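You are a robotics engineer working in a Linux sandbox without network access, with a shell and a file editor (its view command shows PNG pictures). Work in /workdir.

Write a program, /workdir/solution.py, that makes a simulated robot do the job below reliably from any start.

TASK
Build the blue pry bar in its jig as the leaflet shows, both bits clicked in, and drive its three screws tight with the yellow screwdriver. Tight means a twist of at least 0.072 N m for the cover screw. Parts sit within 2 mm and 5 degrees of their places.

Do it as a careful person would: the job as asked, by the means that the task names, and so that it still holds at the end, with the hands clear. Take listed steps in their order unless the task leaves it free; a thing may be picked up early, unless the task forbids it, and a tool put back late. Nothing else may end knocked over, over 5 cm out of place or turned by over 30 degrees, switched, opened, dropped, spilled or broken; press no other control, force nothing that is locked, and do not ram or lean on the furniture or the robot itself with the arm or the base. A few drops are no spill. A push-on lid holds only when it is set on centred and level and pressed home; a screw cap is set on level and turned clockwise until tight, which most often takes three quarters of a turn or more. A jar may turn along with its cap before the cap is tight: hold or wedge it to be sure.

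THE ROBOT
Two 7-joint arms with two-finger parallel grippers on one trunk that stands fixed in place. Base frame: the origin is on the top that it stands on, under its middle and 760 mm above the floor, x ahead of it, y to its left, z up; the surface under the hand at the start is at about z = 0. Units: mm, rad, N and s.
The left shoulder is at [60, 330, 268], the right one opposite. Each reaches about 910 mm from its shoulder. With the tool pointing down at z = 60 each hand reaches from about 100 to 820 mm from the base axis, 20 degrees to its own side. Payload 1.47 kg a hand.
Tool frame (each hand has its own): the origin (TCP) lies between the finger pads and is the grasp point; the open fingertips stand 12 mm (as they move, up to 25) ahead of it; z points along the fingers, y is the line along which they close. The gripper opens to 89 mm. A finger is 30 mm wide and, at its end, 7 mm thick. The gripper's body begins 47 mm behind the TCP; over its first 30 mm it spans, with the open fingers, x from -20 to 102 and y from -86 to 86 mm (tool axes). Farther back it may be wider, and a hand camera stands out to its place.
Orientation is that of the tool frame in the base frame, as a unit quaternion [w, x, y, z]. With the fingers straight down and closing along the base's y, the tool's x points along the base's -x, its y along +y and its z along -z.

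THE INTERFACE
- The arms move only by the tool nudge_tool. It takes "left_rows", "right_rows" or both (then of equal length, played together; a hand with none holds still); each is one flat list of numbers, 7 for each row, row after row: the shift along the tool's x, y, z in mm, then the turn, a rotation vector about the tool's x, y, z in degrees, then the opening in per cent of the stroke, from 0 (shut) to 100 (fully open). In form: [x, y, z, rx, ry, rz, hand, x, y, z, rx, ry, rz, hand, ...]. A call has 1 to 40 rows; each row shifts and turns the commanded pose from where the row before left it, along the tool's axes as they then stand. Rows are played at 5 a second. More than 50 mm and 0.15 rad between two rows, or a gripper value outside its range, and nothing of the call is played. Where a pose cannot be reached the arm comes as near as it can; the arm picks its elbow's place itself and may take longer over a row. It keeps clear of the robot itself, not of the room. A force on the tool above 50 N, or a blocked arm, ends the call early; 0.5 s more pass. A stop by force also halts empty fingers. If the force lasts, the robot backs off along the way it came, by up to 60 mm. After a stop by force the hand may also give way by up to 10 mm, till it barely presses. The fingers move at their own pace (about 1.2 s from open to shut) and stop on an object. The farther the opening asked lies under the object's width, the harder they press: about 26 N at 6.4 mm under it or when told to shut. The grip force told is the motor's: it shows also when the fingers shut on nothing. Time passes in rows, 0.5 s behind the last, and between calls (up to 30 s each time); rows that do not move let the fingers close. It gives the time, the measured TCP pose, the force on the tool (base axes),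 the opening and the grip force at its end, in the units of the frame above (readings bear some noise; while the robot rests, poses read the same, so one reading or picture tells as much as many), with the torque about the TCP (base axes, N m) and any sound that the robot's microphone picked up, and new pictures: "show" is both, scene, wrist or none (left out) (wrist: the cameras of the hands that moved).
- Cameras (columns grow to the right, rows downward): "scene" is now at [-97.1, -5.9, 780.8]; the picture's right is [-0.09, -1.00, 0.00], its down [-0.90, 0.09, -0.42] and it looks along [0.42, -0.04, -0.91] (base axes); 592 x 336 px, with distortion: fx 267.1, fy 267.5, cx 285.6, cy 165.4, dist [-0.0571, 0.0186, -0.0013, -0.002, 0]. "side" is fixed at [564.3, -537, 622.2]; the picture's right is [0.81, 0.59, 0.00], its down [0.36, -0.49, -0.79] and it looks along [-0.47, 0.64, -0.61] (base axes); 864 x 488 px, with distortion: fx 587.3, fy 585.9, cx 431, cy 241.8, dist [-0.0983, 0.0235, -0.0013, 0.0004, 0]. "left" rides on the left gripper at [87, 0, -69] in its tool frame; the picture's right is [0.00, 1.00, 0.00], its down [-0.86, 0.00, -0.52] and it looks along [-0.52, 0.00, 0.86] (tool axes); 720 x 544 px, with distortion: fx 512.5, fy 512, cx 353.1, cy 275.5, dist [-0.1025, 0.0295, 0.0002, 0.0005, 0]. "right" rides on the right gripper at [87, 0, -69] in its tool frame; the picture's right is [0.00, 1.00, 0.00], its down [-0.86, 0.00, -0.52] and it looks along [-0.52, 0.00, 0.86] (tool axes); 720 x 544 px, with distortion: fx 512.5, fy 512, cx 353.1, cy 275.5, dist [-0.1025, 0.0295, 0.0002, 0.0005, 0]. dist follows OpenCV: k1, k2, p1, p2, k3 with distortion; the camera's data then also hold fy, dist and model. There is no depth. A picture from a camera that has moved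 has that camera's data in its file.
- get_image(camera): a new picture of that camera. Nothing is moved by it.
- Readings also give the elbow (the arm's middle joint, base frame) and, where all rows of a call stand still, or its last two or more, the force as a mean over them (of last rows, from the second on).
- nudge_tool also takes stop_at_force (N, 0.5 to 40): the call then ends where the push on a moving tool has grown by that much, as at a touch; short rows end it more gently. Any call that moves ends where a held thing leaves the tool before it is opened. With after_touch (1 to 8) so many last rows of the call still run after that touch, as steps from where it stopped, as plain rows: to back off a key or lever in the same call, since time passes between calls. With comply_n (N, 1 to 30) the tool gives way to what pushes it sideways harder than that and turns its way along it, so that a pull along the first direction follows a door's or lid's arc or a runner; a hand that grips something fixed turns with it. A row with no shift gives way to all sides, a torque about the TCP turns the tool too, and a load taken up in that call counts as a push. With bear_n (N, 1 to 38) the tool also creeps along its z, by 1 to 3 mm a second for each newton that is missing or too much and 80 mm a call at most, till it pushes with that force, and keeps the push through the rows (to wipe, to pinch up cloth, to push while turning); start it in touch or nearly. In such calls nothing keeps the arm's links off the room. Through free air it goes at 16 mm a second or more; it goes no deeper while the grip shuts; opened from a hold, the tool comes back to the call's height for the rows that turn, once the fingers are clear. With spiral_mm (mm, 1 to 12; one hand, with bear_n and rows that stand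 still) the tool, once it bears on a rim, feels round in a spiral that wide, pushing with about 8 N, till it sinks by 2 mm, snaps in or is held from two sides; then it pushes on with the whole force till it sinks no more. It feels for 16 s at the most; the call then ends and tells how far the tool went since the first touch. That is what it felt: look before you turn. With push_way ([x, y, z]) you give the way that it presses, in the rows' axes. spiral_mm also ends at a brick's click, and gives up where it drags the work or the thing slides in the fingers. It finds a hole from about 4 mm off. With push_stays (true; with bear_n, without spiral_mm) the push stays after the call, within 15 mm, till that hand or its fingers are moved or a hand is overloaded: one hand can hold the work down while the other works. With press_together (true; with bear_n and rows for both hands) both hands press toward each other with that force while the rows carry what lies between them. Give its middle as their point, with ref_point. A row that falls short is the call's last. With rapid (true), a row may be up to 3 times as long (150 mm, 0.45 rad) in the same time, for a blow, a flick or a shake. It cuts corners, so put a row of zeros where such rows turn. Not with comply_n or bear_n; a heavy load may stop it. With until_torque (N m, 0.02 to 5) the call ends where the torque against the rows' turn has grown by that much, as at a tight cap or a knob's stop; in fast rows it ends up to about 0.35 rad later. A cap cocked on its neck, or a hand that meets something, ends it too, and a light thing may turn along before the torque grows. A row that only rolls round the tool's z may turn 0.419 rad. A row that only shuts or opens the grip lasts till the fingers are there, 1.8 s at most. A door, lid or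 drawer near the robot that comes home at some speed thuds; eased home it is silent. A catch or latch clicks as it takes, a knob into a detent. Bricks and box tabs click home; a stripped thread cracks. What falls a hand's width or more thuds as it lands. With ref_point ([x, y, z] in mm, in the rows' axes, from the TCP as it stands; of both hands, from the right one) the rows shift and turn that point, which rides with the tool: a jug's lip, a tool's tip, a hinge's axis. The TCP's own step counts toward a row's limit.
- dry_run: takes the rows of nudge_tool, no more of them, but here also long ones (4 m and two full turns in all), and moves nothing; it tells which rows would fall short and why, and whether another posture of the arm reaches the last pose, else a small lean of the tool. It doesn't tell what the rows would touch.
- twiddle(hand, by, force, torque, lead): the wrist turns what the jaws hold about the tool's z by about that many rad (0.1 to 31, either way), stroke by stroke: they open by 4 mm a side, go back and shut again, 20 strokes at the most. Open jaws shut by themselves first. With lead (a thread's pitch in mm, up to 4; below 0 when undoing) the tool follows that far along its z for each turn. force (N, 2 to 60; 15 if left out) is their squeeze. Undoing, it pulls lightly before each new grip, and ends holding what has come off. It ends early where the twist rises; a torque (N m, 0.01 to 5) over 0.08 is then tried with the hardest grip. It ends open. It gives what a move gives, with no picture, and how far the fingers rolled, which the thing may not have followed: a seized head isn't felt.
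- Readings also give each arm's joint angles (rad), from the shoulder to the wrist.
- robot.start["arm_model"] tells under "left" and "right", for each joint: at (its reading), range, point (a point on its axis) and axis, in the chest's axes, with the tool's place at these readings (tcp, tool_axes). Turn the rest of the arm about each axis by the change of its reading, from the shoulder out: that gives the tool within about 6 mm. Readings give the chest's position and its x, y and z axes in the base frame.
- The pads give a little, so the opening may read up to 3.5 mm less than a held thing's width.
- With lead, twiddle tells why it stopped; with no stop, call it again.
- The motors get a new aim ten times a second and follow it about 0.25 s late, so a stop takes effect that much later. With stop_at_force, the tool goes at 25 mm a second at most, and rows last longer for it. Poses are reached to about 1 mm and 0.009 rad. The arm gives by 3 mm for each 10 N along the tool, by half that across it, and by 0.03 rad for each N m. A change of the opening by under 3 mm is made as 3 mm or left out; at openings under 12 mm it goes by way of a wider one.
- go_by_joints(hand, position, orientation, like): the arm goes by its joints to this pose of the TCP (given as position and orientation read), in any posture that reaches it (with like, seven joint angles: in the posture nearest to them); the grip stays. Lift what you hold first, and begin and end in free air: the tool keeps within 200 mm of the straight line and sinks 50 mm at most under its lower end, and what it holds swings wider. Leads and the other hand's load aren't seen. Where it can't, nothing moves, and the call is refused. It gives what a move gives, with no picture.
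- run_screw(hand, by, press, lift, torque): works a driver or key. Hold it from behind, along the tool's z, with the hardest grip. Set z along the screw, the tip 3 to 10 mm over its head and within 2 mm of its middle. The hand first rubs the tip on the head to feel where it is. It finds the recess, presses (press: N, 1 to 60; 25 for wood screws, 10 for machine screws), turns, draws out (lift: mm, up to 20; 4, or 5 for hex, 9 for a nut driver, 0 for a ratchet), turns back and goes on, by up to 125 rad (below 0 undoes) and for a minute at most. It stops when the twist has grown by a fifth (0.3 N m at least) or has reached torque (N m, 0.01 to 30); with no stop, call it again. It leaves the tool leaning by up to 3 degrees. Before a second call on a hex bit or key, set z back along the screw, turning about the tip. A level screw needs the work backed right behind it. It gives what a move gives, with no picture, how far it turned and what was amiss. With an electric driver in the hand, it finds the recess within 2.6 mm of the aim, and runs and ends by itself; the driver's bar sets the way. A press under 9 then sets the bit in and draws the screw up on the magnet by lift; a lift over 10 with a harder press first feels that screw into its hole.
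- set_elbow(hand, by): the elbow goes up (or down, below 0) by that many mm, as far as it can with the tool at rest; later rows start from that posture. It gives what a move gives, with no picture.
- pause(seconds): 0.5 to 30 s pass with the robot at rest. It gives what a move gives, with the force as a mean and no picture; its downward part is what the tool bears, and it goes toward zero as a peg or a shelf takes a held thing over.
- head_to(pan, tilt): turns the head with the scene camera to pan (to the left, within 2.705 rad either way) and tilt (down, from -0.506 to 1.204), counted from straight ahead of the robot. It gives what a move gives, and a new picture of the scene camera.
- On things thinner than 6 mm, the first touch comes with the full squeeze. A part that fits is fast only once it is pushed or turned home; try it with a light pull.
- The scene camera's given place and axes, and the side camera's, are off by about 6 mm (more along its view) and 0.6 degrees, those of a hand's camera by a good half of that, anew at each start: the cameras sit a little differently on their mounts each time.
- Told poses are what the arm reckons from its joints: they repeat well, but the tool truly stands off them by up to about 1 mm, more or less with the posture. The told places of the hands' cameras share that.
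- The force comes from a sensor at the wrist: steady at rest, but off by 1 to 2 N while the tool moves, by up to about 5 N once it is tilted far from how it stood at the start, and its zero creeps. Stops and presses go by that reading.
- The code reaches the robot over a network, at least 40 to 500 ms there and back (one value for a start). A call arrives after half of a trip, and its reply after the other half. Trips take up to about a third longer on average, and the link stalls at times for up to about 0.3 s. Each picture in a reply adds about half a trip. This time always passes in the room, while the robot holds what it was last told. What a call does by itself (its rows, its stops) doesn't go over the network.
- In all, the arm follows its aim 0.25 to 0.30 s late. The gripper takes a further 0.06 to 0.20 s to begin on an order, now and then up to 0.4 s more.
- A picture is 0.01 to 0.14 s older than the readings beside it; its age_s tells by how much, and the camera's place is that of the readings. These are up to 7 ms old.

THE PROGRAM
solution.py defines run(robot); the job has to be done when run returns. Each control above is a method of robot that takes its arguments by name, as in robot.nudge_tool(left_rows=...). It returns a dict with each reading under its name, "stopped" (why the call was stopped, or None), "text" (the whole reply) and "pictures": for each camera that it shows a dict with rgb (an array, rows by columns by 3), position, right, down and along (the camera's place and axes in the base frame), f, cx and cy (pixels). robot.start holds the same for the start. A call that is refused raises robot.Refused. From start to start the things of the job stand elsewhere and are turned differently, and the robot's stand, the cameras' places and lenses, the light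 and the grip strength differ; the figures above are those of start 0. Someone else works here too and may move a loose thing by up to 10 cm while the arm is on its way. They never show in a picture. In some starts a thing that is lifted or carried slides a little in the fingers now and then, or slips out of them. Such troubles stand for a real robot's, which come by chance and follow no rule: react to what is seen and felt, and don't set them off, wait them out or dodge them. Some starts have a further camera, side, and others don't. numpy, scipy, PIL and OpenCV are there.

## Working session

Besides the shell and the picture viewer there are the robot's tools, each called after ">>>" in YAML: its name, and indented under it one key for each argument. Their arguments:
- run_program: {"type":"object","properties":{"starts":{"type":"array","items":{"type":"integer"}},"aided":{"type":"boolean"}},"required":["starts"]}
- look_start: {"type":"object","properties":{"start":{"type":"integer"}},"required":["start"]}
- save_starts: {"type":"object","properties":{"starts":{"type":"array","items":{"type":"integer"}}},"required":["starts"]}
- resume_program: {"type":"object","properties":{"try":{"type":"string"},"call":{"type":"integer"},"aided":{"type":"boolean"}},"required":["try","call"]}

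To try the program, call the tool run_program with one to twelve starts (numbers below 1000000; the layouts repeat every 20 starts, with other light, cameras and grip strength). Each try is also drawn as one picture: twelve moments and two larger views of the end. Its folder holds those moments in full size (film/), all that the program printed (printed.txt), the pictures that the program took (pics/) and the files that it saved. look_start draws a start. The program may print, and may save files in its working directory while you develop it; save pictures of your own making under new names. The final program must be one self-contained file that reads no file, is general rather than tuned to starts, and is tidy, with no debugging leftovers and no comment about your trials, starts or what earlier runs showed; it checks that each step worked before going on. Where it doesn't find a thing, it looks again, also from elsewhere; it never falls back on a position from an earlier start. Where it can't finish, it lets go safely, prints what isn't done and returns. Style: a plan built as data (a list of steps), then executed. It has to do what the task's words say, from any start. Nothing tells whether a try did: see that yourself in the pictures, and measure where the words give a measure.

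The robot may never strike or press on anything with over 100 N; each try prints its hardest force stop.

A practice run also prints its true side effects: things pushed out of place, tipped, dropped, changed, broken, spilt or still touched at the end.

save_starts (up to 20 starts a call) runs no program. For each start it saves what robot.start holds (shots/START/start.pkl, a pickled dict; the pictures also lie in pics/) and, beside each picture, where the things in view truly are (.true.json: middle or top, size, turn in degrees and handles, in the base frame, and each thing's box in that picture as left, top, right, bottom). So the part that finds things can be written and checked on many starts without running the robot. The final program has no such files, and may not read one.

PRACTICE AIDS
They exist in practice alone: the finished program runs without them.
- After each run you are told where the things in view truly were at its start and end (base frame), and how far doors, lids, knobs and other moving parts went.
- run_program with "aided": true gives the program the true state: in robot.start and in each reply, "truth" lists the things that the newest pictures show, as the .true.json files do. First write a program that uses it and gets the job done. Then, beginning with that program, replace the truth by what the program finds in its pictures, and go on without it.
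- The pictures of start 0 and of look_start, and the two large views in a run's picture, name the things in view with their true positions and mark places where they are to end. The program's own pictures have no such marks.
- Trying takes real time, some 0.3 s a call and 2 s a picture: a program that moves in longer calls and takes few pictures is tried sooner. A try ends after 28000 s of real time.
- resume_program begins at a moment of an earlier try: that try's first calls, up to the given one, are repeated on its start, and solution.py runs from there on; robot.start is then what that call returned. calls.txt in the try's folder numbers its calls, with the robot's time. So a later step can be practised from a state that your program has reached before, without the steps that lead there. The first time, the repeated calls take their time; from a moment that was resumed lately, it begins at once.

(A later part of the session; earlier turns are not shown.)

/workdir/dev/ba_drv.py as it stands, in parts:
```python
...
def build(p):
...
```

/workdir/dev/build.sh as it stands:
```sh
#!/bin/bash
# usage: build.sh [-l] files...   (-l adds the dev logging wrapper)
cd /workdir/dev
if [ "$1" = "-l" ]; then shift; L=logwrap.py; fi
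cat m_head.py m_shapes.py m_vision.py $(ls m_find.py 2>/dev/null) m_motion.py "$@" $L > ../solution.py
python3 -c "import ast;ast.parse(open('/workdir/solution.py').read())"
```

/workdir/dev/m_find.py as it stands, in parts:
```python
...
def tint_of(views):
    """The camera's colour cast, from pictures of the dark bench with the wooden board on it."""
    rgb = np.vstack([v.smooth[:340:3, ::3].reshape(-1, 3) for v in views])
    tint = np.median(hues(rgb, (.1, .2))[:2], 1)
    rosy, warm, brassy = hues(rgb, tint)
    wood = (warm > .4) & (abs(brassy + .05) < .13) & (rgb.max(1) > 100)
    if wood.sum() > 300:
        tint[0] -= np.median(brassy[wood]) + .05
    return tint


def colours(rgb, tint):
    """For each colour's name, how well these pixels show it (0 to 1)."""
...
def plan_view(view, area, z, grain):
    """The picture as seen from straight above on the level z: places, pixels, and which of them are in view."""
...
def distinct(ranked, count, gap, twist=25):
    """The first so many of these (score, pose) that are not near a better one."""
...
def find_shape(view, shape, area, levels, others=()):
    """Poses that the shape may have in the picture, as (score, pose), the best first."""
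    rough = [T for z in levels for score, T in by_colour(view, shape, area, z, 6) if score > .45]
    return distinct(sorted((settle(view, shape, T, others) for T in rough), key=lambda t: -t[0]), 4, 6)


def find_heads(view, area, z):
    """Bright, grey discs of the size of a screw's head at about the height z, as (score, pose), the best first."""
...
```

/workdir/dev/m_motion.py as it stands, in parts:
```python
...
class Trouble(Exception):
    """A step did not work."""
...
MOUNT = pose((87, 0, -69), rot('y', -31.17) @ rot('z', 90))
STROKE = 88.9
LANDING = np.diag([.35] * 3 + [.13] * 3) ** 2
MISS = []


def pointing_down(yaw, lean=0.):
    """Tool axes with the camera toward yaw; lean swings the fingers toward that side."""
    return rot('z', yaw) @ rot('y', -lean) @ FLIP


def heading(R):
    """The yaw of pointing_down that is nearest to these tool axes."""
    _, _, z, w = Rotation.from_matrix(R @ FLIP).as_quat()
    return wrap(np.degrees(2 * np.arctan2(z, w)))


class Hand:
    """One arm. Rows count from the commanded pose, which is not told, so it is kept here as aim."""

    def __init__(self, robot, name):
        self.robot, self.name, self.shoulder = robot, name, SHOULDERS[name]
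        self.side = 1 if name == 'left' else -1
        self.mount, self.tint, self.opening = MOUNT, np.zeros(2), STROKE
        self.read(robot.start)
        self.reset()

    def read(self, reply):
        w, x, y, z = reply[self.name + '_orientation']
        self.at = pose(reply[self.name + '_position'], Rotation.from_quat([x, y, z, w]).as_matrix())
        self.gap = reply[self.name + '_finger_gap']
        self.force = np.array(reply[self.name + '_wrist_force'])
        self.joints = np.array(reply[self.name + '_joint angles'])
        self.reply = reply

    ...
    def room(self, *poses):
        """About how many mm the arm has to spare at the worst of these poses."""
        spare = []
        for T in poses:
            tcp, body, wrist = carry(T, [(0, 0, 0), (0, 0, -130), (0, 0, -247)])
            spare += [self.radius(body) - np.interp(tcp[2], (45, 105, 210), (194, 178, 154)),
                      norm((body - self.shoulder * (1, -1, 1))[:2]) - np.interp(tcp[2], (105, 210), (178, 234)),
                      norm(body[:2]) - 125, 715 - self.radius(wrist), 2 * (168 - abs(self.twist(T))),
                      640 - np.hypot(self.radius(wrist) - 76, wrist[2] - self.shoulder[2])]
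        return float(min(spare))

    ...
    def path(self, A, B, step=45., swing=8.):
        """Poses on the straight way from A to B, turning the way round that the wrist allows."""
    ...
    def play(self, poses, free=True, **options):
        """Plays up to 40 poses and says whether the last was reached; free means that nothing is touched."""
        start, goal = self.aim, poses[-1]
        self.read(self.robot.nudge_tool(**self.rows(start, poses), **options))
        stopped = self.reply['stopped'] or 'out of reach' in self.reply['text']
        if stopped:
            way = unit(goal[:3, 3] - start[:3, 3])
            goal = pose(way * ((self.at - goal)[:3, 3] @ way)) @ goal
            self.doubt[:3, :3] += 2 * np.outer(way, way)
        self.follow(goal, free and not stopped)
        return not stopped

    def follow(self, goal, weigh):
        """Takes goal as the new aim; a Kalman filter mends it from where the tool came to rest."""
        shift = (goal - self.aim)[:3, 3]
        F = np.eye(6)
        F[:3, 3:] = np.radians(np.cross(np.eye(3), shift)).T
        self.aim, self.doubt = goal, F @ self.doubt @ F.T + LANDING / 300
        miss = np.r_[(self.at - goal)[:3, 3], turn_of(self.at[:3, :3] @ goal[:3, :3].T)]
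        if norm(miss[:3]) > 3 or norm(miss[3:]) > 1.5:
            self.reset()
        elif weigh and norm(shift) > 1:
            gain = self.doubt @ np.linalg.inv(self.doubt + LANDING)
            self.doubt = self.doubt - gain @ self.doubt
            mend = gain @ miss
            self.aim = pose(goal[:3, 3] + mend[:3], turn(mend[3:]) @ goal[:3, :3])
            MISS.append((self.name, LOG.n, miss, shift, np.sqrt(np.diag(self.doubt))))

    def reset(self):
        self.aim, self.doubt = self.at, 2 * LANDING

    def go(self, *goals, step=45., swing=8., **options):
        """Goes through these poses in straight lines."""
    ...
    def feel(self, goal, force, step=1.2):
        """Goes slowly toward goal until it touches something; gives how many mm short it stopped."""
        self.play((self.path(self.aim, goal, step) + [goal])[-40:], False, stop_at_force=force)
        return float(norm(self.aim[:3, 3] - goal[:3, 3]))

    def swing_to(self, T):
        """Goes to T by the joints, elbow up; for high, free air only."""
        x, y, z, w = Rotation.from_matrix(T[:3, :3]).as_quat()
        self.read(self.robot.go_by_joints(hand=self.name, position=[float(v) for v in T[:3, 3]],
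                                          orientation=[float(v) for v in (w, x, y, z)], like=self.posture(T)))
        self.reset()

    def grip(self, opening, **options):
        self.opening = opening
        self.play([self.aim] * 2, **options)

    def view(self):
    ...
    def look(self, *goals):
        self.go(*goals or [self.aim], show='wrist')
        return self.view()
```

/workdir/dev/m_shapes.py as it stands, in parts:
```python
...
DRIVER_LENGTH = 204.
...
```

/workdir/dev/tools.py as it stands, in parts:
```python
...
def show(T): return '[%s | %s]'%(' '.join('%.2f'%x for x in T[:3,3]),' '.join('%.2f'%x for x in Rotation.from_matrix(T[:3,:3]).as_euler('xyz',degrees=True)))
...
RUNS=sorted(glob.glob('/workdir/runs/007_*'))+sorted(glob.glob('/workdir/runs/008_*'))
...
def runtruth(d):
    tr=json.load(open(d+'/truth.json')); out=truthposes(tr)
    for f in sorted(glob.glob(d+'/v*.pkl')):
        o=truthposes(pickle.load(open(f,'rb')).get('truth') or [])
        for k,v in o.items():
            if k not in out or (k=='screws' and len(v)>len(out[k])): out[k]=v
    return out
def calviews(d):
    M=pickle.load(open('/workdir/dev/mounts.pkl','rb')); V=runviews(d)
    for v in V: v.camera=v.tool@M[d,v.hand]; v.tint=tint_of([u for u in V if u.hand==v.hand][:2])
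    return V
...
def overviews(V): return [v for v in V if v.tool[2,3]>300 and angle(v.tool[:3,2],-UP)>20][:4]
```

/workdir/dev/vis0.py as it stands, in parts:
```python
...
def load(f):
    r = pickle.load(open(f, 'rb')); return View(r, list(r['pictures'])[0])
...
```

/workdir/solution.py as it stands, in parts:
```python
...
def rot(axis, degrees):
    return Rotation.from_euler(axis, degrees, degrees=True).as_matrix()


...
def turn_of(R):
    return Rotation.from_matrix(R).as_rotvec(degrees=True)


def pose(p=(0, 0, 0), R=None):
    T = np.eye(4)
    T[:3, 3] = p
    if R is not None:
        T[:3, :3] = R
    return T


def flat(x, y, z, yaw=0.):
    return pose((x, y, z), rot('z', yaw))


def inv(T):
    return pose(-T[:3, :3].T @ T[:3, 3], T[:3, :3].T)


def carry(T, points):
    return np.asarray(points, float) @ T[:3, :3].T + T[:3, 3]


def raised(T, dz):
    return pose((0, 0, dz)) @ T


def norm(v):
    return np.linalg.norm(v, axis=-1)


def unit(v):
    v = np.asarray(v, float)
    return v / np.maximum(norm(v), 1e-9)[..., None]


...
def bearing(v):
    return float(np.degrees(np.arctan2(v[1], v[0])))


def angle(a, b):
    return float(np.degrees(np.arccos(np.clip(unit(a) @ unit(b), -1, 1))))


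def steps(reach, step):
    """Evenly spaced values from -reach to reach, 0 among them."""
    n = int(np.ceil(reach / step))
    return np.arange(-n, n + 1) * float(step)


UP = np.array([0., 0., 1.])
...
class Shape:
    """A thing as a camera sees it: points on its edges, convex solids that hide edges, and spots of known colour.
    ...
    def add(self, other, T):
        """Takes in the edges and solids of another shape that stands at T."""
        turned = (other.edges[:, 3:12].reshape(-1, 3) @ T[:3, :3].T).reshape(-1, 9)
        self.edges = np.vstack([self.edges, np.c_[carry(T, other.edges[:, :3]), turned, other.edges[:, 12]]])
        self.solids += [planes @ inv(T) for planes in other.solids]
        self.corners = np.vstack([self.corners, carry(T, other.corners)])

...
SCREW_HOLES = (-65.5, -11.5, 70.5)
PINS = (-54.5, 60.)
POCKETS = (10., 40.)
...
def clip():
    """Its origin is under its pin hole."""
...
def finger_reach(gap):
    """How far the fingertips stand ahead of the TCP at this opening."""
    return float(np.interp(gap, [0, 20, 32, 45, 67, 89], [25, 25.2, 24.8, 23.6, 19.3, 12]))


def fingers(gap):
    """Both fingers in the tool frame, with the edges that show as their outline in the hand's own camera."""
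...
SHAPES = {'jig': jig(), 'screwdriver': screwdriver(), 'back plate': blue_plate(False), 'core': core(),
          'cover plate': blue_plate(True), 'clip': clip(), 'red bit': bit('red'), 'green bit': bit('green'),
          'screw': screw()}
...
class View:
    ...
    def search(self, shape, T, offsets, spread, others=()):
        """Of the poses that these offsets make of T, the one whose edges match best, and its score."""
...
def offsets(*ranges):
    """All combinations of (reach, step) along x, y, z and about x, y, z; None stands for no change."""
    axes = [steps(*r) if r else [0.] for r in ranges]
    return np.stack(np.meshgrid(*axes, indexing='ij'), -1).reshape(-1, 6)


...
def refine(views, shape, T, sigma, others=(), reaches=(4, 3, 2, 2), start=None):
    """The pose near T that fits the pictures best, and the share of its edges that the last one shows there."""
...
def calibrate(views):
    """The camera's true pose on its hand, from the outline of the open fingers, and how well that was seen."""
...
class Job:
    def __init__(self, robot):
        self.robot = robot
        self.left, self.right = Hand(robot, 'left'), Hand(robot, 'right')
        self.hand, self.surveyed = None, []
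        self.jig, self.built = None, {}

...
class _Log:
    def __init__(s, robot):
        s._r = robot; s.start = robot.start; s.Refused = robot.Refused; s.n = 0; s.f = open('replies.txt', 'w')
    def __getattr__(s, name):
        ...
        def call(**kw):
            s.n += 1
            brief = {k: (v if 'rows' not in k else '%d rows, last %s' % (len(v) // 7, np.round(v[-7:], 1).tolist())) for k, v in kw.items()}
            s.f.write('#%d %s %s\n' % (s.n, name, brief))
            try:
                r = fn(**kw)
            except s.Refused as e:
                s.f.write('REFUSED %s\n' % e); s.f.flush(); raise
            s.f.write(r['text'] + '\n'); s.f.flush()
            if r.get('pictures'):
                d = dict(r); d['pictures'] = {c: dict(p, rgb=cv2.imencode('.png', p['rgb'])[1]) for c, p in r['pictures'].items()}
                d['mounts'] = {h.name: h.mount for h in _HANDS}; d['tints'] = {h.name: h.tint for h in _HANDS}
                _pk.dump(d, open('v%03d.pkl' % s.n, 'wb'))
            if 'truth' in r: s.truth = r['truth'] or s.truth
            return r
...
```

View /tmp/a.png

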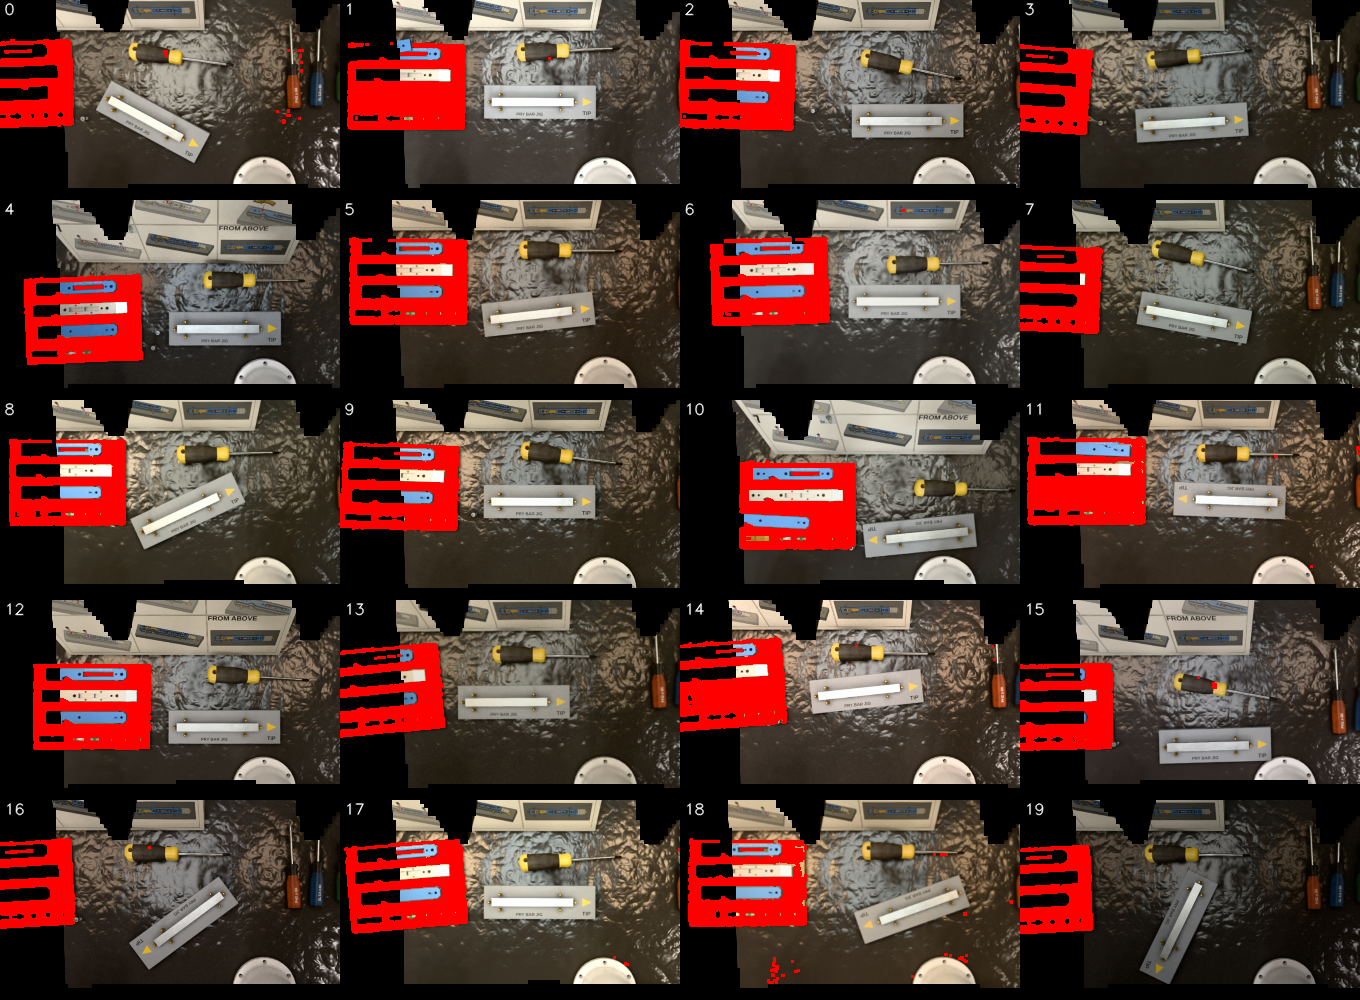

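```bash
cd /workdir/dev; python3 - <<'E'
s=open('m_find.py').read()
s+='''

def find_board(views, area):
    """Points around the rim of the wooden board."""
    plans = [plan_view(view, area, 8, 3.) for view in views]
    wood = np.max([colours(rgb, view.tint)['wood'] * seen for view, (_, rgb, seen) in zip(views, plans)], 0) > .5
    rims = cv2.findContours(wood.astype(np.uint8), cv2.RETR_EXTERNAL, cv2.CHAIN_APPROX_NONE)[0]
    if not rims:
        return np.zeros((0, 3))
    j, i = max(rims, key=cv2.contourArea)[:, 0].T
    return plans[0][0][i, j]
'''
open('m_find.py','w').write(s)

s=open('m_motion.py').read()
s=s.replace("MISS = []\n","").replace("            MISS.append((self.name, LOG.n, miss, shift, np.sqrt(np.diag(self.doubt))))\n","")
s=s.replace("""        self.mount, self.tint, self.opening = MOUNT, np.zeros(2), STROKE
""","""        self.mount, self.tint, self.opening = MOUNT, None, STROKE
        self.load = self.held = self.source = None
""")
s=s.replace('''    """One arm. Rows count from the commanded pose, which is not told, so it is kept here as aim."""
''','''    """One arm. Rows count from the commanded pose, which is not told, so it is kept here as aim.

    load names the thing in its fingers, held is that thing's pose in the tool frame, source the pose it lay at.
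    """
''')
s=s.replace("""            tcp, body, wrist = carry(T, [(0, 0, 0), (0, 0, -130), (0, 0, -247)])
""","""            tcp, body, wrist, camera = carry(T, [(0, 0, 0), (0, 0, -130), (0, 0, -247), (102, 0, -69)])
""").replace("""                      norm(body[:2]) - 125, 715""","""                      min(norm((camera - self.shoulder * (1, y, 1))[:2]) for y in (-1, 1)) - 110,
                      norm(camera[:2]) - 100, norm(body[:2]) - 125, 715""")
s=s.replace("""        self.follow(goal, free and not stopped)
""","""        self.follow(goal, free and not stopped)
        if 'now the measured' in self.reply['text']:
            self.reset()
""")
s=s.replace('''        """Goes slowly toward goal until it touches something; gives how many mm short it stopped."""
        self.play((self.path(self.aim, goal, step) + [goal])[-40:], False, stop_at_force=force)
        return float(norm(self.aim[:3, 3] - goal[:3, 3]))
''','''        """Goes slowly toward goal until it touches something; gives how many mm short it came to rest."""
        shift = goal[:3, 3] - self.aim[:3, 3]
        self.play(self.path(self.aim, goal, max(step, norm(shift) / 38)) + [goal], False, stop_at_force=force)
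        return float((goal - self.at)[:3, 3] @ unit(shift))
''')
s=s.replace('''    def grip(self, opening, **options):
        self.opening = opening
        self.play([self.aim] * 2, **options)
''','''    def grip(self, opening):
        self.opening = opening
        self.play([self.aim] * 2, False)

    def let_go(self, margin):
        self.grip(min(self.gap + margin, STROKE))
        self.load = None
''')
open('m_motion.py','w').write(s)
E
cat > m_job.py <<'E'


# ---------------------------------------------------------------- the job

class Part:
    """How a part is handled.

    seat: its pose in the bar's frame; onto: the parts that it is lined up with; hold: where along it and how high
    the fingertips go; width: what they grip; drop: how far over its seat it is let go; lead: how far over its seat
    it may first touch.
    """

    def __init__(self, kind, seat, onto, hold, width, drop, lead):
        self.kind, self.shape, self.seat, self.onto = kind, SHAPES[kind], seat, onto
        self.hold, self.width, self.drop, self.lead = hold, width, drop, lead

    def grasp(self, yaw):
        return pose((self.hold[0], 0, self.hold[1] + finger_reach(self.width)), pointing_down(yaw))


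PARTS = {
    'back plate': Part('back plate', flat(0, 0, 0), (), (0, -3), 22, 0., 7.5),
    'core': Part('core', flat(0, 0, 4), ('back plate',), (8, -2), 22, 2., 11.3),
    'red bit': Part('red bit', flat(POCKETS[0], 0, 13), ('core',), (-3, -3.8), 7.3, .8, 1.5),
    'green bit': Part('green bit', flat(POCKETS[1], 0, 13, 180), ('core',), (-3, -3.8), 7.3, .8, 1.5),
    'cover plate': Part('cover plate', flat(0, 0, 10), ('back plate', 'core'), (0, -2.3), 22, 2.3, 5.3),
    'clip': Part('clip', flat(PINS[0], 0, 13), ('cover plate', 'core', 'back plate'), (14, .8), 11.6, 0., 2.6),
    'rear screw': Part('screw', flat(SCREW_HOLES[0], 0, 4), ('cover plate', 'clip'), (0, 9.5), 8.8, 2.5, 10.5),
    'middle screw': Part('screw', flat(SCREW_HOLES[1], 0, 4), ('cover plate', 'core'), (0, 9.5), 8.8, 2., 9),
    'front screw': Part('screw', flat(SCREW_HOLES[2], 0, 4), ('cover plate', 'core'), (0, 9.5), 8.8, 2., 9),
}
BAR = pose((-13.4, 0, 22))
CLICK_DEPTH = 4.6
PECKS = [(0, 0), (0, 0), (1.1, 0), (-1.1, 0), (0, 1), (0, -1), (2.2, 0), (-2.2, 0)]
BENCH = (60, 420, -520, 380)
LEVELS = {'jig': [0], 'screwdriver': [15.5], 'screw': [16, 25, 40]}
CARRY, TRAVEL = 82., 105.
DRIVER_GRASPS = {'left': pose((84, 0, 14), pointing_down(0)), 'right': pose((32, 0, 0), rot('y', 90) @ rot('z', 180))}
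DRIVER_WIDTHS = {'left': 29.1, 'right': 33.2}
HANDOVER = pose((240, 20, 150), pointing_down(80, -45)) @ inv(DRIVER_GRASPS['left'])
TIGHT = .1


def at_height(T, z):
    return raised(T, z - T[2, 3])


def levelled(T):
    return flat(*T[:3, 3], bearing(T[:3, 0]))


def around(T, reach):
    return (T[0, 3] - reach, min(T[0, 3] + reach, BENCH[1]), T[1, 3] - reach, T[1, 3] + reach)


def apart(A, B):
    return float(norm((A - B)[:2, 3]))


def from_jig(jig, points):
    """How far these points lie from the jig's foot, seen from above."""
    return norm((abs(carry(inv(jig), points)[..., :2]) - (110, 33)).clip(0))


def need(condition, trouble):
    if not condition:
        raise Trouble(trouble)


class Job:
    def __init__(self, robot):
        self.left, self.right = Hand(robot, 'left'), Hand(robot, 'right')
        self.robot, self.hand = robot, None
        self.surveyed, self.surveys = [], 0
        self.jig, self.built, self.slid = None, {}, np.zeros(3)
        self.tried, self.driver_home = [], None

    # ---- hands

    def free_hands(self):
        return [hand for hand in (self.left, self.right) if not hand.load]

    def move_high(self, hand, T):
        if hand.load:
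            hand.go(at_height(hand.aim, 400), at_height(T, 400), step=30)
        else:
            hand.go(at_height(hand.aim, max(hand.aim[2, 3], T[2, 3] - 60)))
            hand.swing_to(T)

    def park(self, hand):
        if abs(hand.aim[1, 3]) < 700:
            self.move_high(hand, pose((290, 730 * hand.side, 330), pointing_down(60 * hand.side)))
        if hand is self.hand:
            self.hand = None

    def use(self, hand):
        """Parks the other hand and brings this one over the bench."""
        if hand is not self.hand:
            self.park(self.left if hand is self.right else self.right)
            self.move_high(hand, pose((290, 100 * hand.side, 330), pointing_down(0) if hand.load else pointing_down(180, 25)))
            self.hand = hand
        if hand.tint is None:
            self.survey()

    def travel(self, T, height=TRAVEL):
        """Poses that lead to T over everything on the bench."""
        aim = self.hand.aim
        return at_height(aim, max(aim[2, 3], height)), at_height(T, max(T[2, 3], height)), T

    def beside(self, T, by):
        """T shifted along the line of its fingers, to the side where the arm has more room."""
        return max((T @ pose((0, y, 0)) for y in (-by, by)), key=self.hand.room)

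    # ---- looking

    def survey(self):
        """Pictures of the whole bench, from other places each time; a hand's first ones also calibrate its camera."""
        hand = self.hand
        x, y = [(290, -35), (290, -35), (260, 10), (315, -80), (275, -60)][self.surveys % 5]
        self.surveys += 1
        hand.opening = STROKE
        hand.go(at_height(hand.aim, max(hand.aim[2, 3], 200)))
        views = [hand.look(pose((x, y + dy * hand.side, 320), pointing_down(180, 25))) for dy in (210, 30, -150)]
        if hand.tint is None:
            mount, share = calibrate(views)
            dbg('calibrated', hand.name, share, inv(MOUNT) @ mount)
            need(share > .4, f'the {hand.name} camera does not show its fingers')
            hand.mount, hand.tint = mount, tint_of(views)
            for view in views:
                view.camera, view.tint = view.tool @ hand.mount, hand.tint
        self.surveyed = views

    def overview(self):
        if not self.surveyed:
            self.use(self.hand if self.hand in self.free_hands() else self.free_hands()[-1])
        if not self.surveyed:
            self.survey()
        return self.surveyed

    def assembly(self, without=None):
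        """The jig with all that is in it, as one shape."""
        shape = Shape()
        shape.spots = SHAPES['jig'].spots
        shape.add(SHAPES['jig'], np.eye(4))
        for name, T in self.built.items():
            if name != without:
                shape.add(PARTS[name].shape, T)
        return shape

    def sighted(self, kind, views, area=BENCH):
        """Where a loose thing of this kind may be, as (score, pose); what several pictures show comes first."""
        levels = LEVELS.get(kind, [6, 18, 34])
        if kind == 'screw':
            found = [[f for z in levels for f in find_heads(view, area, z)] for view in views]
        else:
            shape = self.assembly() if kind == 'jig' else SHAPES[kind]
            found = [find_shape(view, shape, area, levels) for view in views]
        placed = [self.jig @ T for name, T in self.built.items() if PARTS[name].kind == kind]
        ranked = [(score + sum(max([s for s, U in others if apart(U, T) < 6], default=0) for others in found), T)
                  for score, T in sum(found, []) if all(apart(T, P) > 14 for P in placed)]
        return distinct(sorted(((score / 2, T) for score, T in ranked), key=lambda f: -f[0]), 6, 14)

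    def find_jig(self):
        found = self.sighted('jig', self.overview())
        dbg('jig', *sum(found[:2], ()))
        need(found and found[0][0] > .3, 'the jig is not in sight')
        self.jig = at_height(levelled(found[0][1]), 0)

    def see_jig(self, views, others=()):
        """Measures the jig again near its last place."""
        whole = self.assembly()
        T = views[-1].search(whole, self.jig, offsets((5, .7), (5, .7), None, None, None, (2, .5)), 2, others)[0]
        T, share = refine(views, whole, at_height(levelled(T), 0), (3, 3, 1.5, .2, .2, 2), others)
        dbg('  jig', share, T)
        need(share > .35, 'the jig is not where it was')
        self.jig = T

    # ---- making room

    def seat(self, name):
        """Where the part is to go, by the parts that it is lined up with."""
        part = PARTS[name]
        seats = [self.built[n] @ inv(PARTS[n].seat) @ part.seat for n in part.onto] or [BAR @ part.seat]
        return self.jig @ flat(*np.mean(seats, 0)[:2, 3], (BAR @ part.seat)[2, 3], bearing(np.mean(seats, 0)[:3, 0]))

    def ways(self, name, T, jig):
        """Each way to take the part at T and set it in: (mm to spare, hand, its pose, the grasp in its frame)."""
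        part = PARTS[name]
        sources = [flat(*T[:3, 3], yaw) for yaw in (0, 90, 180, 270)] if part.kind == 'screw' else [levelled(T)]
        return [(hand.room(S @ grasp, jig @ BAR @ part.seat @ grasp), hand, S, grasp)
                for hand in self.free_hands() for S in sources for grasp in map(part.grasp, (0, 180))]

    def obstacles(self, with_driver):
        """Points on the bench that the jig must keep away from, and by how much."""
        views = self.overview()
        things = [(p, 8) for p in find_board(views, BENCH)]
        things += [(T[:3, 3], 22) for score, T in self.sighted('screw', views) if score > .45]
        things += [((BENCH[1] - 105, y, 0), 0) for y in range(BENCH[2], BENCH[3], 10)]
        if with_driver:
            for _, T in self.sighted('screwdriver', views)[:1]:
                things += [(carry(T, (x, 0, 0)), 40 if x < 105 else 12) for x in range(0, 205, 10)]
        points, margins = map(np.array, zip(*things))
        clear = from_jig(self.jig, points) > 0
        return points[clear], margins[clear]

    def free_shift(self, spare, obstacles):
        """The shortest slide of the jig that leaves the arms some room and brings it no nearer to anything."""
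        points, margins = obstacles
        least = np.minimum(margins, from_jig(self.jig, points) - 2)
        for shift in sorted(offsets((120, 6), (120, 6), None, None, None, None)[:, :3], key=norm):
            if spare(pose(shift) @ self.jig, 8) and all((from_jig(pose(t * shift) @ self.jig, points) >= least).all()
                                                        for t in (1, .75, .5, .25)):
                return shift

    def make_room(self, name=None, T=None):
        """Slides the jig, if need be, to where the screws and this part can be brought over their seats."""
        def spare(jig, margin):
            holes = carry(jig @ BAR, [(x, 0, 0) for x in SCREW_HOLES])
            nearest = min(norm((holes - centre)[:, :2]).min() - radius for centre, radius in
                          ((self.right.shoulder, 180), (self.left.shoulder, 240), (np.zeros(3), 135)))
            return nearest > margin and (name is None or max(w[0] for w in self.ways(name, T, jig)) > margin / 2)

        if spare(self.jig, 0):
            return
        obstacles = self.obstacles(not self.right.load)
        shift = self.free_shift(spare, obstacles)
        dbg('shift', shift)
        if shift is None and not self.right.load:
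            self.take_driver()
            obstacles = self.obstacles(False)
            shift = self.free_shift(spare, obstacles)
            dbg('shift', shift)
        need(shift is not None, 'there is no room to work at the jig')
        self.slide_jig(shift, obstacles[0])

    def slide_jig(self, shift, points):
        """Grips the jig across its foot and slides it along the bench."""
        def merit(way):
            hand, x, lean, grasp = way
            ends = [T @ grasp for T in (self.jig, pose(shift) @ self.jig)]
            beside = np.vstack([carry(T, [(dx, y, 18) for dx in (-12, 12) for y in (-48, 48)]) for T in ends])
            clear = norm(beside[:, None, :2] - points[:, :2]).min()
            return min(hand.room(*ends), 20) + min(clear, 25) - .04 * abs(x) - .2 * lean + 3 * (hand is self.hand)

        hand, _, _, grasp = max(((hand, x, lean, pose((x, 0, 5 + .26 * lean), pointing_down(yaw, lean)) @ pose((0, 0, -finger_reach(66))))
                                 for hand in self.free_hands() for x in (-92, -50, 0, 50, 92)
                                 for lean in (0, 20) for yaw in (0, 180)), key=merit)
        self.use(hand)
        dbg('slide', hand.name, grasp, hand.room(self.jig @ grasp))
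        hand.opening = STROKE
        self.see_jig([hand.look(*self.travel(raised(self.jig @ grasp, 70)))])
        goal = levelled(self.jig) @ grasp
        hand.opening = 80
        hand.go(raised(goal, 25))
        need(hand.feel(goal, 5, 2) < 3, 'a finger met something beside the jig')
        hand.grip(0)
        need(abs(hand.gap - 65) < 4, 'the fingers missed the jig')
        start = hand.at
        short = hand.feel(pose(shift) @ hand.aim, 14, 2.5)
        dbg('  slid', short, hand.force, hand.gap, hand.reply['stopped'])
        moved_by = (hand.at - start)[:3, 3] * (1, 1, 0)
        self.jig, self.slid = pose(moved_by) @ self.jig, self.slid + moved_by
        hand.grip(80)
        hand.go(raised(hand.aim, 25), step=8)
        hand.opening = STROKE
        self.see_jig([hand.look(raised(hand.aim, 45))])
        need(short < 6, 'the jig met something')

    def slide_jig_back(self):
        if norm(self.slid) > 35:
            self.slide_jig(-self.slid, self.obstacles(not self.right.load)[0])

    # ---- parts

    def choose(self, name, T):
        """The way to handle the part that has room, sees the bar, clears the jig and has not failed yet."""
        def merit(way):
            room, hand, S, grasp = way
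            inward = -(PARTS[name].seat @ grasp)[0, 0] * PARTS[name].seat[0, 3] / 10
            tips = carry(S @ grasp, [(x, y, 25) for x in (-15, 15) for y in (-17, 17)])
            failed = sum(n == name and h is hand and angle(R[:3, 0], (S @ grasp)[:3, 0]) < 30 for n, h, R in self.tried)
            return min(room, 25) + 8 * (hand is self.hand) + inward + 2 * min(from_jig(self.jig, tips).min(), 6) - 9 * failed

        _, hand, S, grasp = max(self.ways(name, T, self.jig), key=merit)
        self.tried.append((name, hand, S @ grasp))
        self.use(hand)
        return S, grasp

    def locate(self, name):
        """Finds the part and looks at it closely from two sides; gives its pose and the grasp in its frame."""
        part = PARTS[name]
        round_ = part.kind == 'screw'
        found = self.sighted(part.kind, self.overview())
        dbg(name, 'survey', *sum(found[:4], ()))
        need(found, f'the {name} is not in sight')
        T = max(found, key=lambda f: f[0] * .5 ** sum(n == name and apart(R, f[1]) < 25 for n, _, R in self.tried))[1]
        self.make_room(name, T)
        T, grasp = self.choose(name, T)
        hand = self.hand
        dbg('  hand', hand.name, heading((T @ grasp)[:3, :3]), hand.room(T @ grasp, self.seat(name) @ grasp))
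        hand.opening = STROKE
        first = hand.look(*self.travel(self.beside(at_height(T @ grasp @ pose((10 if part.width > 20 else -30, 0, 0)), TRAVEL), 40)))
        found = self.sighted(part.kind, [first], around(T, 110 if part.width > 20 else 60))
        dbg('  first', *sum(found[:2], ()))
        found = [F for score, F in found if score > .3 and apart(F, T) < 16 and (round_ or angle(F[:3, 0], T[:3, 0]) < 20)]
        need(found, f'the {name} is not where it was')
        T = pose(found[0][:3, 3], T[:3, :3]) if round_ else found[0]
        hand.opening = part.width + 20
        second = hand.look(raised(levelled(T) @ grasp, 35))
        sight = unit(first.camera[:3, 3] - T[:3, 3])
        shape, sigma = (SHAPES['head'], (3, 3, 3, .01, .01, .01)) if round_ else (part.shape, (3, 3, 3, 1, 3 if part.width > 20 else .01, 3))
        T, share = max((refine([first, second], shape, pose(sight * d) @ T, sigma) for d in steps(10, 2)), key=lambda t: t[1])
        dbg('  second', share, T)
        need(share > .35, f'the {name} is not where it was')
        return (levelled(T) if angle(T[:3, 2], UP) < 2.5 else T), grasp

    def pick_up(self, name, T, goal, width, margin):
        """Comes down over the thing at T, grips it and lifts it a little."""
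        hand = self.hand
        hand.opening = width + margin
        hand.go(raised(goal, 16))
        short = hand.feel(goal, 4)
        need(short < 3.5, f'a finger met something at the {name}')
        held = inv(hand.at) @ T
        hand.grip(0)
        dbg('  gripped', short, hand.gap, hand.force)
        need(abs(hand.gap - width) < 2.2, f'the fingers missed the {name}')
        held[1, 3] = 0
        hand.load, hand.held, hand.source = name, held, T
        hand.go(raised(hand.aim, 15), step=5)

    def see_held(self, view):
        """Measures how the part sits in the fingers."""
        hand, part = self.hand, PARTS[self.hand.load]
        need(abs(hand.gap - part.width) < 2.2, f'the {hand.load} has left the fingers')
        sigma = (3, .5, .5, .5, 1, 1) if part.width > 20 else (3, .5, .3, .5, .5, .01 if part.kind == 'screw' else 1)
        T = view.search(part.shape, view.tool @ hand.held, offsets((3, .3), (.6, .3), None, None, None, None), 1)[0]
        T, share = refine([view], part.shape, T, sigma, reaches=(3, 2, 2))
        dbg('  held', share, inv(hand.held) @ inv(view.tool) @ T, hand.gap)
        need(share > .3, f'the {hand.load} has turned in the fingers')
        hand.held = inv(view.tool) @ T

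    def set_in(self, name):
        """Lowers the part into its seat; where it meets a rim, looks again and tries a little to the side."""
        part, hand = PARTS[name], self.hand
        hand.go(*self.travel(raised(self.seat(name) @ inv(hand.held), 30), CARRY), step=30)
        for x, y in PECKS:
            view = hand.look(raised(self.seat(name) @ inv(hand.held), part.lead + 16))
            self.see_held(view)
            self.see_jig([view], [(part.shape, view.tool @ hand.held)])
            goal = self.seat(name) @ pose((x, y, 0)) @ inv(hand.held)
            hand.go(raised(goal, part.lead + 3))
            dbg('  hover off', inv(raised(goal, part.lead + 3)) @ hand.at)
            short = hand.feel(raised(goal, part.drop - .5), 3.5)
            dbg('  short', short, hand.force, hand.reply['stopped'], inv(goal) @ hand.at)
            if short < 1.9:
                hand.let_go(8)
                hand.go(raised(hand.aim, 20), step=7)
                return
        raise Trouble(f'the {name} does not go into its seat')

    def check(self, name, sunk=0.):
        """Looks from two sides whether the part sits where it should, and notes its place."""
        part, hand = PARTS[name], self.hand
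        seat = raised(self.seat(name), -sunk)
        over = max((seat @ part.grasp(yaw) for yaw in (0, 180)), key=lambda T: hand.room(T) - angle(T[:3, 0], hand.aim[:3, 0]))
        over = at_height(over @ pose((0 if part.width > 20 else -25, 0, 0)), TRAVEL - 10)
        hand.opening = STROKE
        views = [hand.look(*self.travel(self.beside(over, 45), CARRY)), hand.look(over)]
        self.built[name] = inv(self.jig) @ seat
        try:
            self.see_jig(views)
            rest = [(self.assembly(name), self.jig)]
            sigma = (1.5, 1.5, 2, .01, .01, .01) if part.kind == 'screw' else (1.5, 1.5, 2, 1, 1, 2)
            T, share = max((refine(views, part.shape, raised(self.jig @ self.built[name], dz), sigma, rest) for dz in (0, 2, 4)),
                           key=lambda t: t[1])
            off = inv(raised(self.seat(name), -sunk)) @ T
            dbg('  placed', share, off, inv(self.jig @ BAR @ part.seat) @ T)
            need(share > .3 and norm(off[:2, 3]) < 1.9 and abs(off[2, 3]) < 1.8 and norm(turn_of(off[:3, :3])) < 5,
                 f'the {name} is not in its seat')
        finally:
            del self.built[name]
        self.built[name] = flat(*(inv(self.jig) @ T)[:2, 3], (BAR @ part.seat)[2, 3] - sunk, bearing((inv(self.jig) @ T)[:3, 0]))

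    def fit(self, name):
        part = PARTS[name]
        T, grasp = self.locate(name)
        goal = T @ grasp
        if name == 'back plate' and abs(T[2, 3] - 16) > 1.5:
            goal = raised(goal, 2.7)
        self.pick_up(name, T, goal, part.width, 10)
        self.set_in(name)
        self.check(name)

    def click(self, name):
        """Presses a bit into its pocket with the shut fingertips."""
        hand = self.hand
        bit = self.jig @ self.built[name]
        goal = pose(carry(bit, (-2, 0, 3.2 + finger_reach(0))), pointing_down(heading(hand.aim[:3, :3])))
        hand.opening = 0
        hand.go(raised(goal, 25))
        hand.grip(0)
        hand.go(raised(goal, 4))
        for _ in range(3):
            hand.feel(raised(goal, -CLICK_DEPTH - 4), 9)
            dbg('  press', hand.force, inv(goal) @ hand.at, hand.reply['stopped'], 'snap' in hand.reply['text'])
            if 'snap' in hand.reply['text']:
                break
        hand.go(raised(goal, 25), step=8)
        self.check(name, CLICK_DEPTH)

    # ---- the screwdriver

    def lift_driver(self):
        hand, shape, grasp = self.left, SHAPES['screwdriver'], DRIVER_GRASPS['left']
        found = self.sighted('screwdriver', self.overview())
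        dbg('driver', *sum(found[:2], ()))
        need(found and found[0][0] > .2, 'the screwdriver is not in sight')
        self.use(hand)
        T = at_height(levelled(found[0][1]), 16)
        hand.opening = STROKE
        first = hand.look(*self.travel(self.beside(at_height(T @ grasp @ pose((-30, 0, 0)), 150), 30)))
        found = self.sighted('screwdriver', [first], around(T, 250))
        dbg('  first', *sum(found[:2], ()))
        need(found and found[0][0] > .2, 'the screwdriver is not where it was')
        hand.opening = 52
        second = hand.look(raised(at_height(levelled(found[0][1]), 16) @ grasp @ pose((-50, 0, 0)), 50))
        T, share = refine([first, second], shape, found[0][1], (3, 3, 3, .01, 3, 3))
        dbg('  second', share, T)
        need(share > .25, 'the screwdriver is not where it was')
        if self.driver_home is None:
            self.driver_home = T
        hand.go(raised(levelled(T) @ grasp, 50))
        self.pick_up('screwdriver', T, levelled(T) @ grasp, DRIVER_WIDTHS['left'], 23)

    def see_driver(self, view, T, others=()):
        """The screwdriver's pose in the picture, from a rough one."""
        shape = SHAPES['screwdriver']
        start = view.search(shape, T, offsets((9, 1.5), (2, 1), (6, 1.5), None, (6, 1.5), None), 3, others)[0]
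        T, share = max((refine([view], shape, T, (3, 1.5, 2, .01, 2, 1), others, (6, 4, 3, 2, 2), S) for S in (T, start)),
                       key=lambda t: t[1])
        dbg('  driver', share, inv(view.tool) @ T)
        need(share > .2, 'the screwdriver is not in the fingers')
        return T

    def hand_over(self, giver, taker):
        """Passes the screwdriver from one hand to the other."""
        offer = HANDOVER @ inv(giver.held)
        view = giver.look(*self.travel(pose(offer[:3, 3] + 110 * UP * (giver is self.right), pointing_down(80)), 150), offer)
        giver.held = inv(view.tool) @ self.see_driver(view, view.tool @ giver.held)
        giver.go(HANDOVER @ inv(giver.held))
        driver = giver.at @ giver.held
        goal = driver @ DRIVER_GRASPS[taker.name]
        self.hand = None
        self.move_high(taker, pose((270, 230 * taker.side, 300), pointing_down(80)))
        taker.opening = 60
        taker.go(goal @ pose((0, 0, -75)), goal @ pose((0, 0, -40)))
        need(taker.feel(goal, 5, 3) < 4, 'a finger met the screwdriver')
        held = inv(taker.at) @ driver
        taker.grip(0)
        dbg('  taken', taker.gap, taker.force)
        need(abs(taker.gap - DRIVER_WIDTHS[taker.name]) < 3, 'the fingers missed the screwdriver')
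        held[1, 3] = 0
        taker.load, taker.held = giver.load, held
        giver.let_go(26)
        giver.go(giver.aim @ pose((0, 0, -80)), step=15)
        self.park(giver)
        self.hand = taker

    def take_driver(self):
        """Gets the screwdriver into the right hand, along its fingers."""
        if not self.right.load:
            self.use(self.right)
            self.lift_driver()
            self.hand_over(self.left, self.right)

    def drive(self, name):
        self.take_driver()
        hand = self.right
        self.use(hand)

        def over(height):
            head = carry(self.jig @ self.built[name], (0, 0, 16 + height))
            R = pointing_down(bearing(head - hand.shoulder))
            return pose(head - R @ carry(hand.held, (DRIVER_LENGTH, 0, 0)), R)

        for goals in (self.travel(over(25), 260), None):
            view = hand.look(*goals or [over(12)])
            hand.held = inv(view.tool) @ self.see_driver(view, view.tool @ hand.held)
            self.see_jig([view], [(SHAPES['screwdriver'], view.tool @ hand.held)])
            dbg('  tip', carry(hand.held, (DRIVER_LENGTH, 0, 0)), hand.room(hand.at))
        hand.look(over(6))
        reply = self.robot.run_screw(hand='right', by=40, press=10, lift=4, torque=TIGHT)
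        dbg(reply['text'][:900], {k: v for k, v in reply.items() if k not in self.robot.start and k != 'truth'})
        hand.read(reply)
        hand.reset()
        hand.look(raised(hand.aim, 10))
        hand.go(raised(hand.aim, 20))

    def lay_down(self):
        """Puts what the working hand holds back where it lay."""
        hand = self.hand
        goal = hand.source @ inv(hand.held)
        hand.go(*self.travel(raised(goal, 14), 150 if hand.load == 'screwdriver' else CARRY), step=30)
        hand.feel(raised(goal, -1), 3.5)
        hand.let_go(20 if hand.load == 'screwdriver' else 8)
        hand.go(raised(hand.aim, 30), step=8)

    def return_driver(self):
        self.use(self.right)
        self.hand_over(self.right, self.left)
        self.left.source = self.driver_home
        self.lay_down()

    def clear_hands(self):
        for hand in (self.left, self.right):
            self.park(hand)

    # ---- after trouble

    def recover(self):
        """Puts down a part that is still held, lifts the hand and finds the jig afresh."""
        hand = self.hand
        if hand and hand.load and hand.gap < 3:
            hand.load = None
        if hand and hand.load and hand is not self.right or hand and hand.load in PARTS:
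            self.lay_down()
        elif hand and not hand.load:
            hand.let_go(8)
            hand.go(raised(hand.aim, 30), step=8)
        self.surveyed = []
        self.find_jig()


PLAN = [
    ('find the jig', Job.find_jig),
    ('make room at the jig', Job.make_room),
    ('lay the back plate in the jig', Job.fit, 'back plate'),
    ('set the core over the pins', Job.fit, 'core'),
    ('lay the red bit in the rear pocket', Job.fit, 'red bit'),
    ('click the red bit in', Job.click, 'red bit'),
    ('lay the green bit in the front pocket', Job.fit, 'green bit'),
    ('click the green bit in', Job.click, 'green bit'),
    ('set the cover plate over the pins', Job.fit, 'cover plate'),
    ('set the clip on the rear pin', Job.fit, 'clip'),
    ('set the rear screw in its hole', Job.fit, 'rear screw'),
    ('set the middle screw in its hole', Job.fit, 'middle screw'),
    ('set the front screw in its hole', Job.fit, 'front screw'),
    ('drive the rear screw tight', Job.drive, 'rear screw'),
    ('drive the middle screw tight', Job.drive, 'middle screw'),
    ('drive the front screw tight', Job.drive, 'front screw'),
    ('slide the jig back', Job.slide_jig_back),
    ('put the screwdriver back', Job.return_driver),
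    ('take the hands clear', Job.clear_hands),
]
TRIES = 3


def carry_out(job, action, *args):
    """Tries a step a few times; gives what stood in its way, or None once it has worked."""
    trouble = None
    for _ in range(TRIES):
        try:
            if trouble:
                job.recover()
            action(job, *args)
            return None
        except (Trouble, job.robot.Refused) as error:
            trouble = error
            dbg('TROUBLE', error)
    return trouble


def run(robot):
    job = Job(robot)
    for n, (what, *step) in enumerate(PLAN):
        trouble = carry_out(job, *step)
        if trouble:
            print(f'Stopped because {trouble}. Not done: ' + '; '.join(what for what, *_ in PLAN[n:]) + '.')
            return
    print('The pry bar is built.')
E
cat > logwrap.py <<'E'


# ---- dev logging
import pickle as _pk, base64 as _b64, time as _time
RESUME = None
class _Log:
    def __init__(s, robot):
        s._r = robot; s.start = robot.start; s.Refused = robot.Refused; s.n = 0; s.f = open('replies.txt', 'w')
    def __getattr__(s, name):
        fn = getattr(s._r, name)
        def call(**kw):
            s.n += 1
            brief = {k: (v if 'rows' not in k else '%d rows, last %s' % (len(v) // 7, np.round(v[-7:], 1).tolist())) for k, v in kw.items()}
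            s.f.write('#%d %s %s\n' % (s.n, name, brief))
            try:
                r = fn(**kw)
            except s.Refused as e:
                s.f.write('REFUSED %s\n' % e); s.f.flush(); raise
            s.f.write(r['text'] + '\n'); s.f.flush()
            for l in r['text'].split('\n'):
                if 'heard' in l: dbg('HEARD', l)
            if r.get('pictures'):
                d = dict(r); d['pictures'] = {c: dict(p, rgb=cv2.imencode('.png', p['rgb'])[1]) for c, p in r['pictures'].items()}
                d['mounts'] = {h.name: h.mount for h in _HANDS}; d['tints'] = {h.name: h.tint for h in _HANDS}
                d['state'] = _state(_JOB[0]) if _JOB else None
                _pk.dump(d, open('v%03d.pkl' % s.n, 'wb'))
            if 'truth' in r: s.truth = r['truth'] or s.truth
            return r
        return call
_HANDS = []; _JOB = []
_DBG = open('dbg.txt', 'w')
def dbg(*items):
    def text(v):
        if isinstance(v, np.ndarray) and v.shape == (4, 4):
            return '[%s|%s]' % (' '.join('%.1f' % x for x in v[:3, 3]), ' '.join('%.1f' % x for x in Rotation.from_matrix(v[:3, :3]).as_euler('xyz', degrees=True)))
        if isinstance(v, np.ndarray): return str(v.round(1).tolist())
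        return '%.2f' % v if isinstance(v, float) else str(v)
    print('#%d' % LOG.n, *map(text, items), file=_DBG, flush=True)


def _state(job):
    d = {k: v for k, v in vars(job).items() if k not in ('left', 'right', 'robot', 'hand', 'surveyed', 'tried')}
    return dict(job=d, hand=job.hand and job.hand.name,
                hands={h.name: {k: v for k, v in vars(h).items() if k not in ('robot', 'reply')} for h in (job.left, job.right)})
_init0 = Hand.__init__
def _init(self, *a):
    _init0(self, *a); _HANDS.append(self)
Hand.__init__ = _init
_carry0 = carry_out
_STEP = [0]
def carry_out(job, *step):
    k = _STEP[0]; _STEP[0] += 1
    _JOB[:] = [job]
    if RESUME:
        st = _pk.loads(_b64.b64decode(RESUME))
        if k < st['step']: return None
        if k == st['step']:
            vars(job).update(st['job']); LOG.n = st['call']
            for h in (job.left, job.right): vars(h).update(st['hands'][h.name])
            job.hand = st['hand'] and getattr(job, st['hand'])
    _pk.dump(dict(_state(job), step=k, call=LOG.n), open('state%02d.pkl' % k, 'wb'))
    dbg('== step', k, step[1:] or step[0].__name__, 'cpu %.0f' % _time.process_time())
    return _carry0(job, *step)
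_run0 = run
def run(robot):
    r = _Log(robot); r.truth = robot.start.get('truth')
    globals()['LOG'] = r
    try:
        _run0(r)
    except Exception as e:
        import traceback
        dbg(traceback.format_exc()); print('CRASH', repr(e)[:200])
E
cat > resume.sh <<'E'
#!/bin/bash
# usage: resume.sh RUNDIR STEP  -> builds solution.py that resumes there; prints the call number
/workdir/dev/build.sh -l m_job.py
python3 - "$1" "$2" <<'P'
import sys,pickle,base64
f='/workdir/runs/%s/state%02d.pkl'%(sys.argv[1],int(sys.argv[2])); b=open(f,'rb').read()
s=open('/workdir/solution.py').read().replace('RESUME = None','RESUME = %r'%base64.b64encode(b).decode())
open('/workdir/solution.py','w').write(s); print('call',pickle.loads(b)['call'])
P
E
chmod +x resume.sh; cat >> tools.py <<'E'
def dbg(*a): pass
E
./build.sh -l m_job.py; cd ..; python3 - <<'E'
exec(open('/workdir/dev/tools.py').read())
class R: 
    start=pickle.load(open('/workdir/shots/0/start.pkl','rb'))
for k in range(20):
    d=RUNS[k]; V=overviews(calviews(d)); tr=runtruth(d)
    job=Job(R); job.surveyed=V[:3]; t=time.time(); job.find_jig()
    def spare(jig, margin):
        holes = carry(jig @ BAR, [(x, 0, 0) for x in SCREW_HOLES])
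        return min(norm((holes - centre)[:, :2]).min() - radius for centre, radius in ((job.right.shoulder, 180), (job.left.shoulder, 240), (np.zeros(3), 135)))>margin
    out=''
    if not spare(job.jig,0):
        out=(job.free_shift(spare,job.obstacles(True)),job.free_shift(spare,job.obstacles(False)))
    S=job.sighted('screw',V[:3])
    print(k,show(job.jig),out,' '.join('%.2f%s'%(s,'*' if min(apart(T,U) for U in tr['screws'])<8 else '') for s,T in S),'%.1f'%(time.time()-t))
E
```

```text
Still running in the background as job /tmp/bash_jobs.1000/295e19f32c9a (pid 3480).
```

```bash
cat /tmp/bash_jobs.1000/295e19f32c9a/stdout /tmp/bash_jobs.1000/295e19f32c9a/stderr; top -bn1 | head -12
```

```text
top - 09:53:12 up  2:13,  0 users,  load average: 1.55, 1.12, 0.65
Tasks: 76 total, 2 running, 74 sleep, 0 d-sleep, 0 stopped, 0 zombie
%Cpu(s): 51.2 us,  0.0 sy,  0.0 ni, 48.8 id,  0.0 wa,  0.0 hi,  0.0 si,  0.0 st 
MiB Mem :   3987.2 total,   3340.0 free,    536.0 used,    332.4 buff/cache     
MiB Swap:      0.0 total,      0.0 free,      0.0 used.   3451.2 avail Mem 

  PID USER      PR  NI    VIRT    RES    SHR S  %CPU  %MEM     TIME+ COMMAND
 3493 agent     20   0  717008 262304  51148 R  99.2   6.4  11:18.37 python3.13
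    1 root      10 -10   65768  13644  10020 S   0.0   0.3   0:21.11 process_a+
    2 root      20   0       0      0      0 S   0.0   0.0   0:00.00 kthreadd
    3 root      20   0       0      0      0 S   0.0   0.0   0:00.00 pool_work+
    4 root       0 -20       0      0      0 I   0.0   0.0   0:00.00 kworker/R+
```

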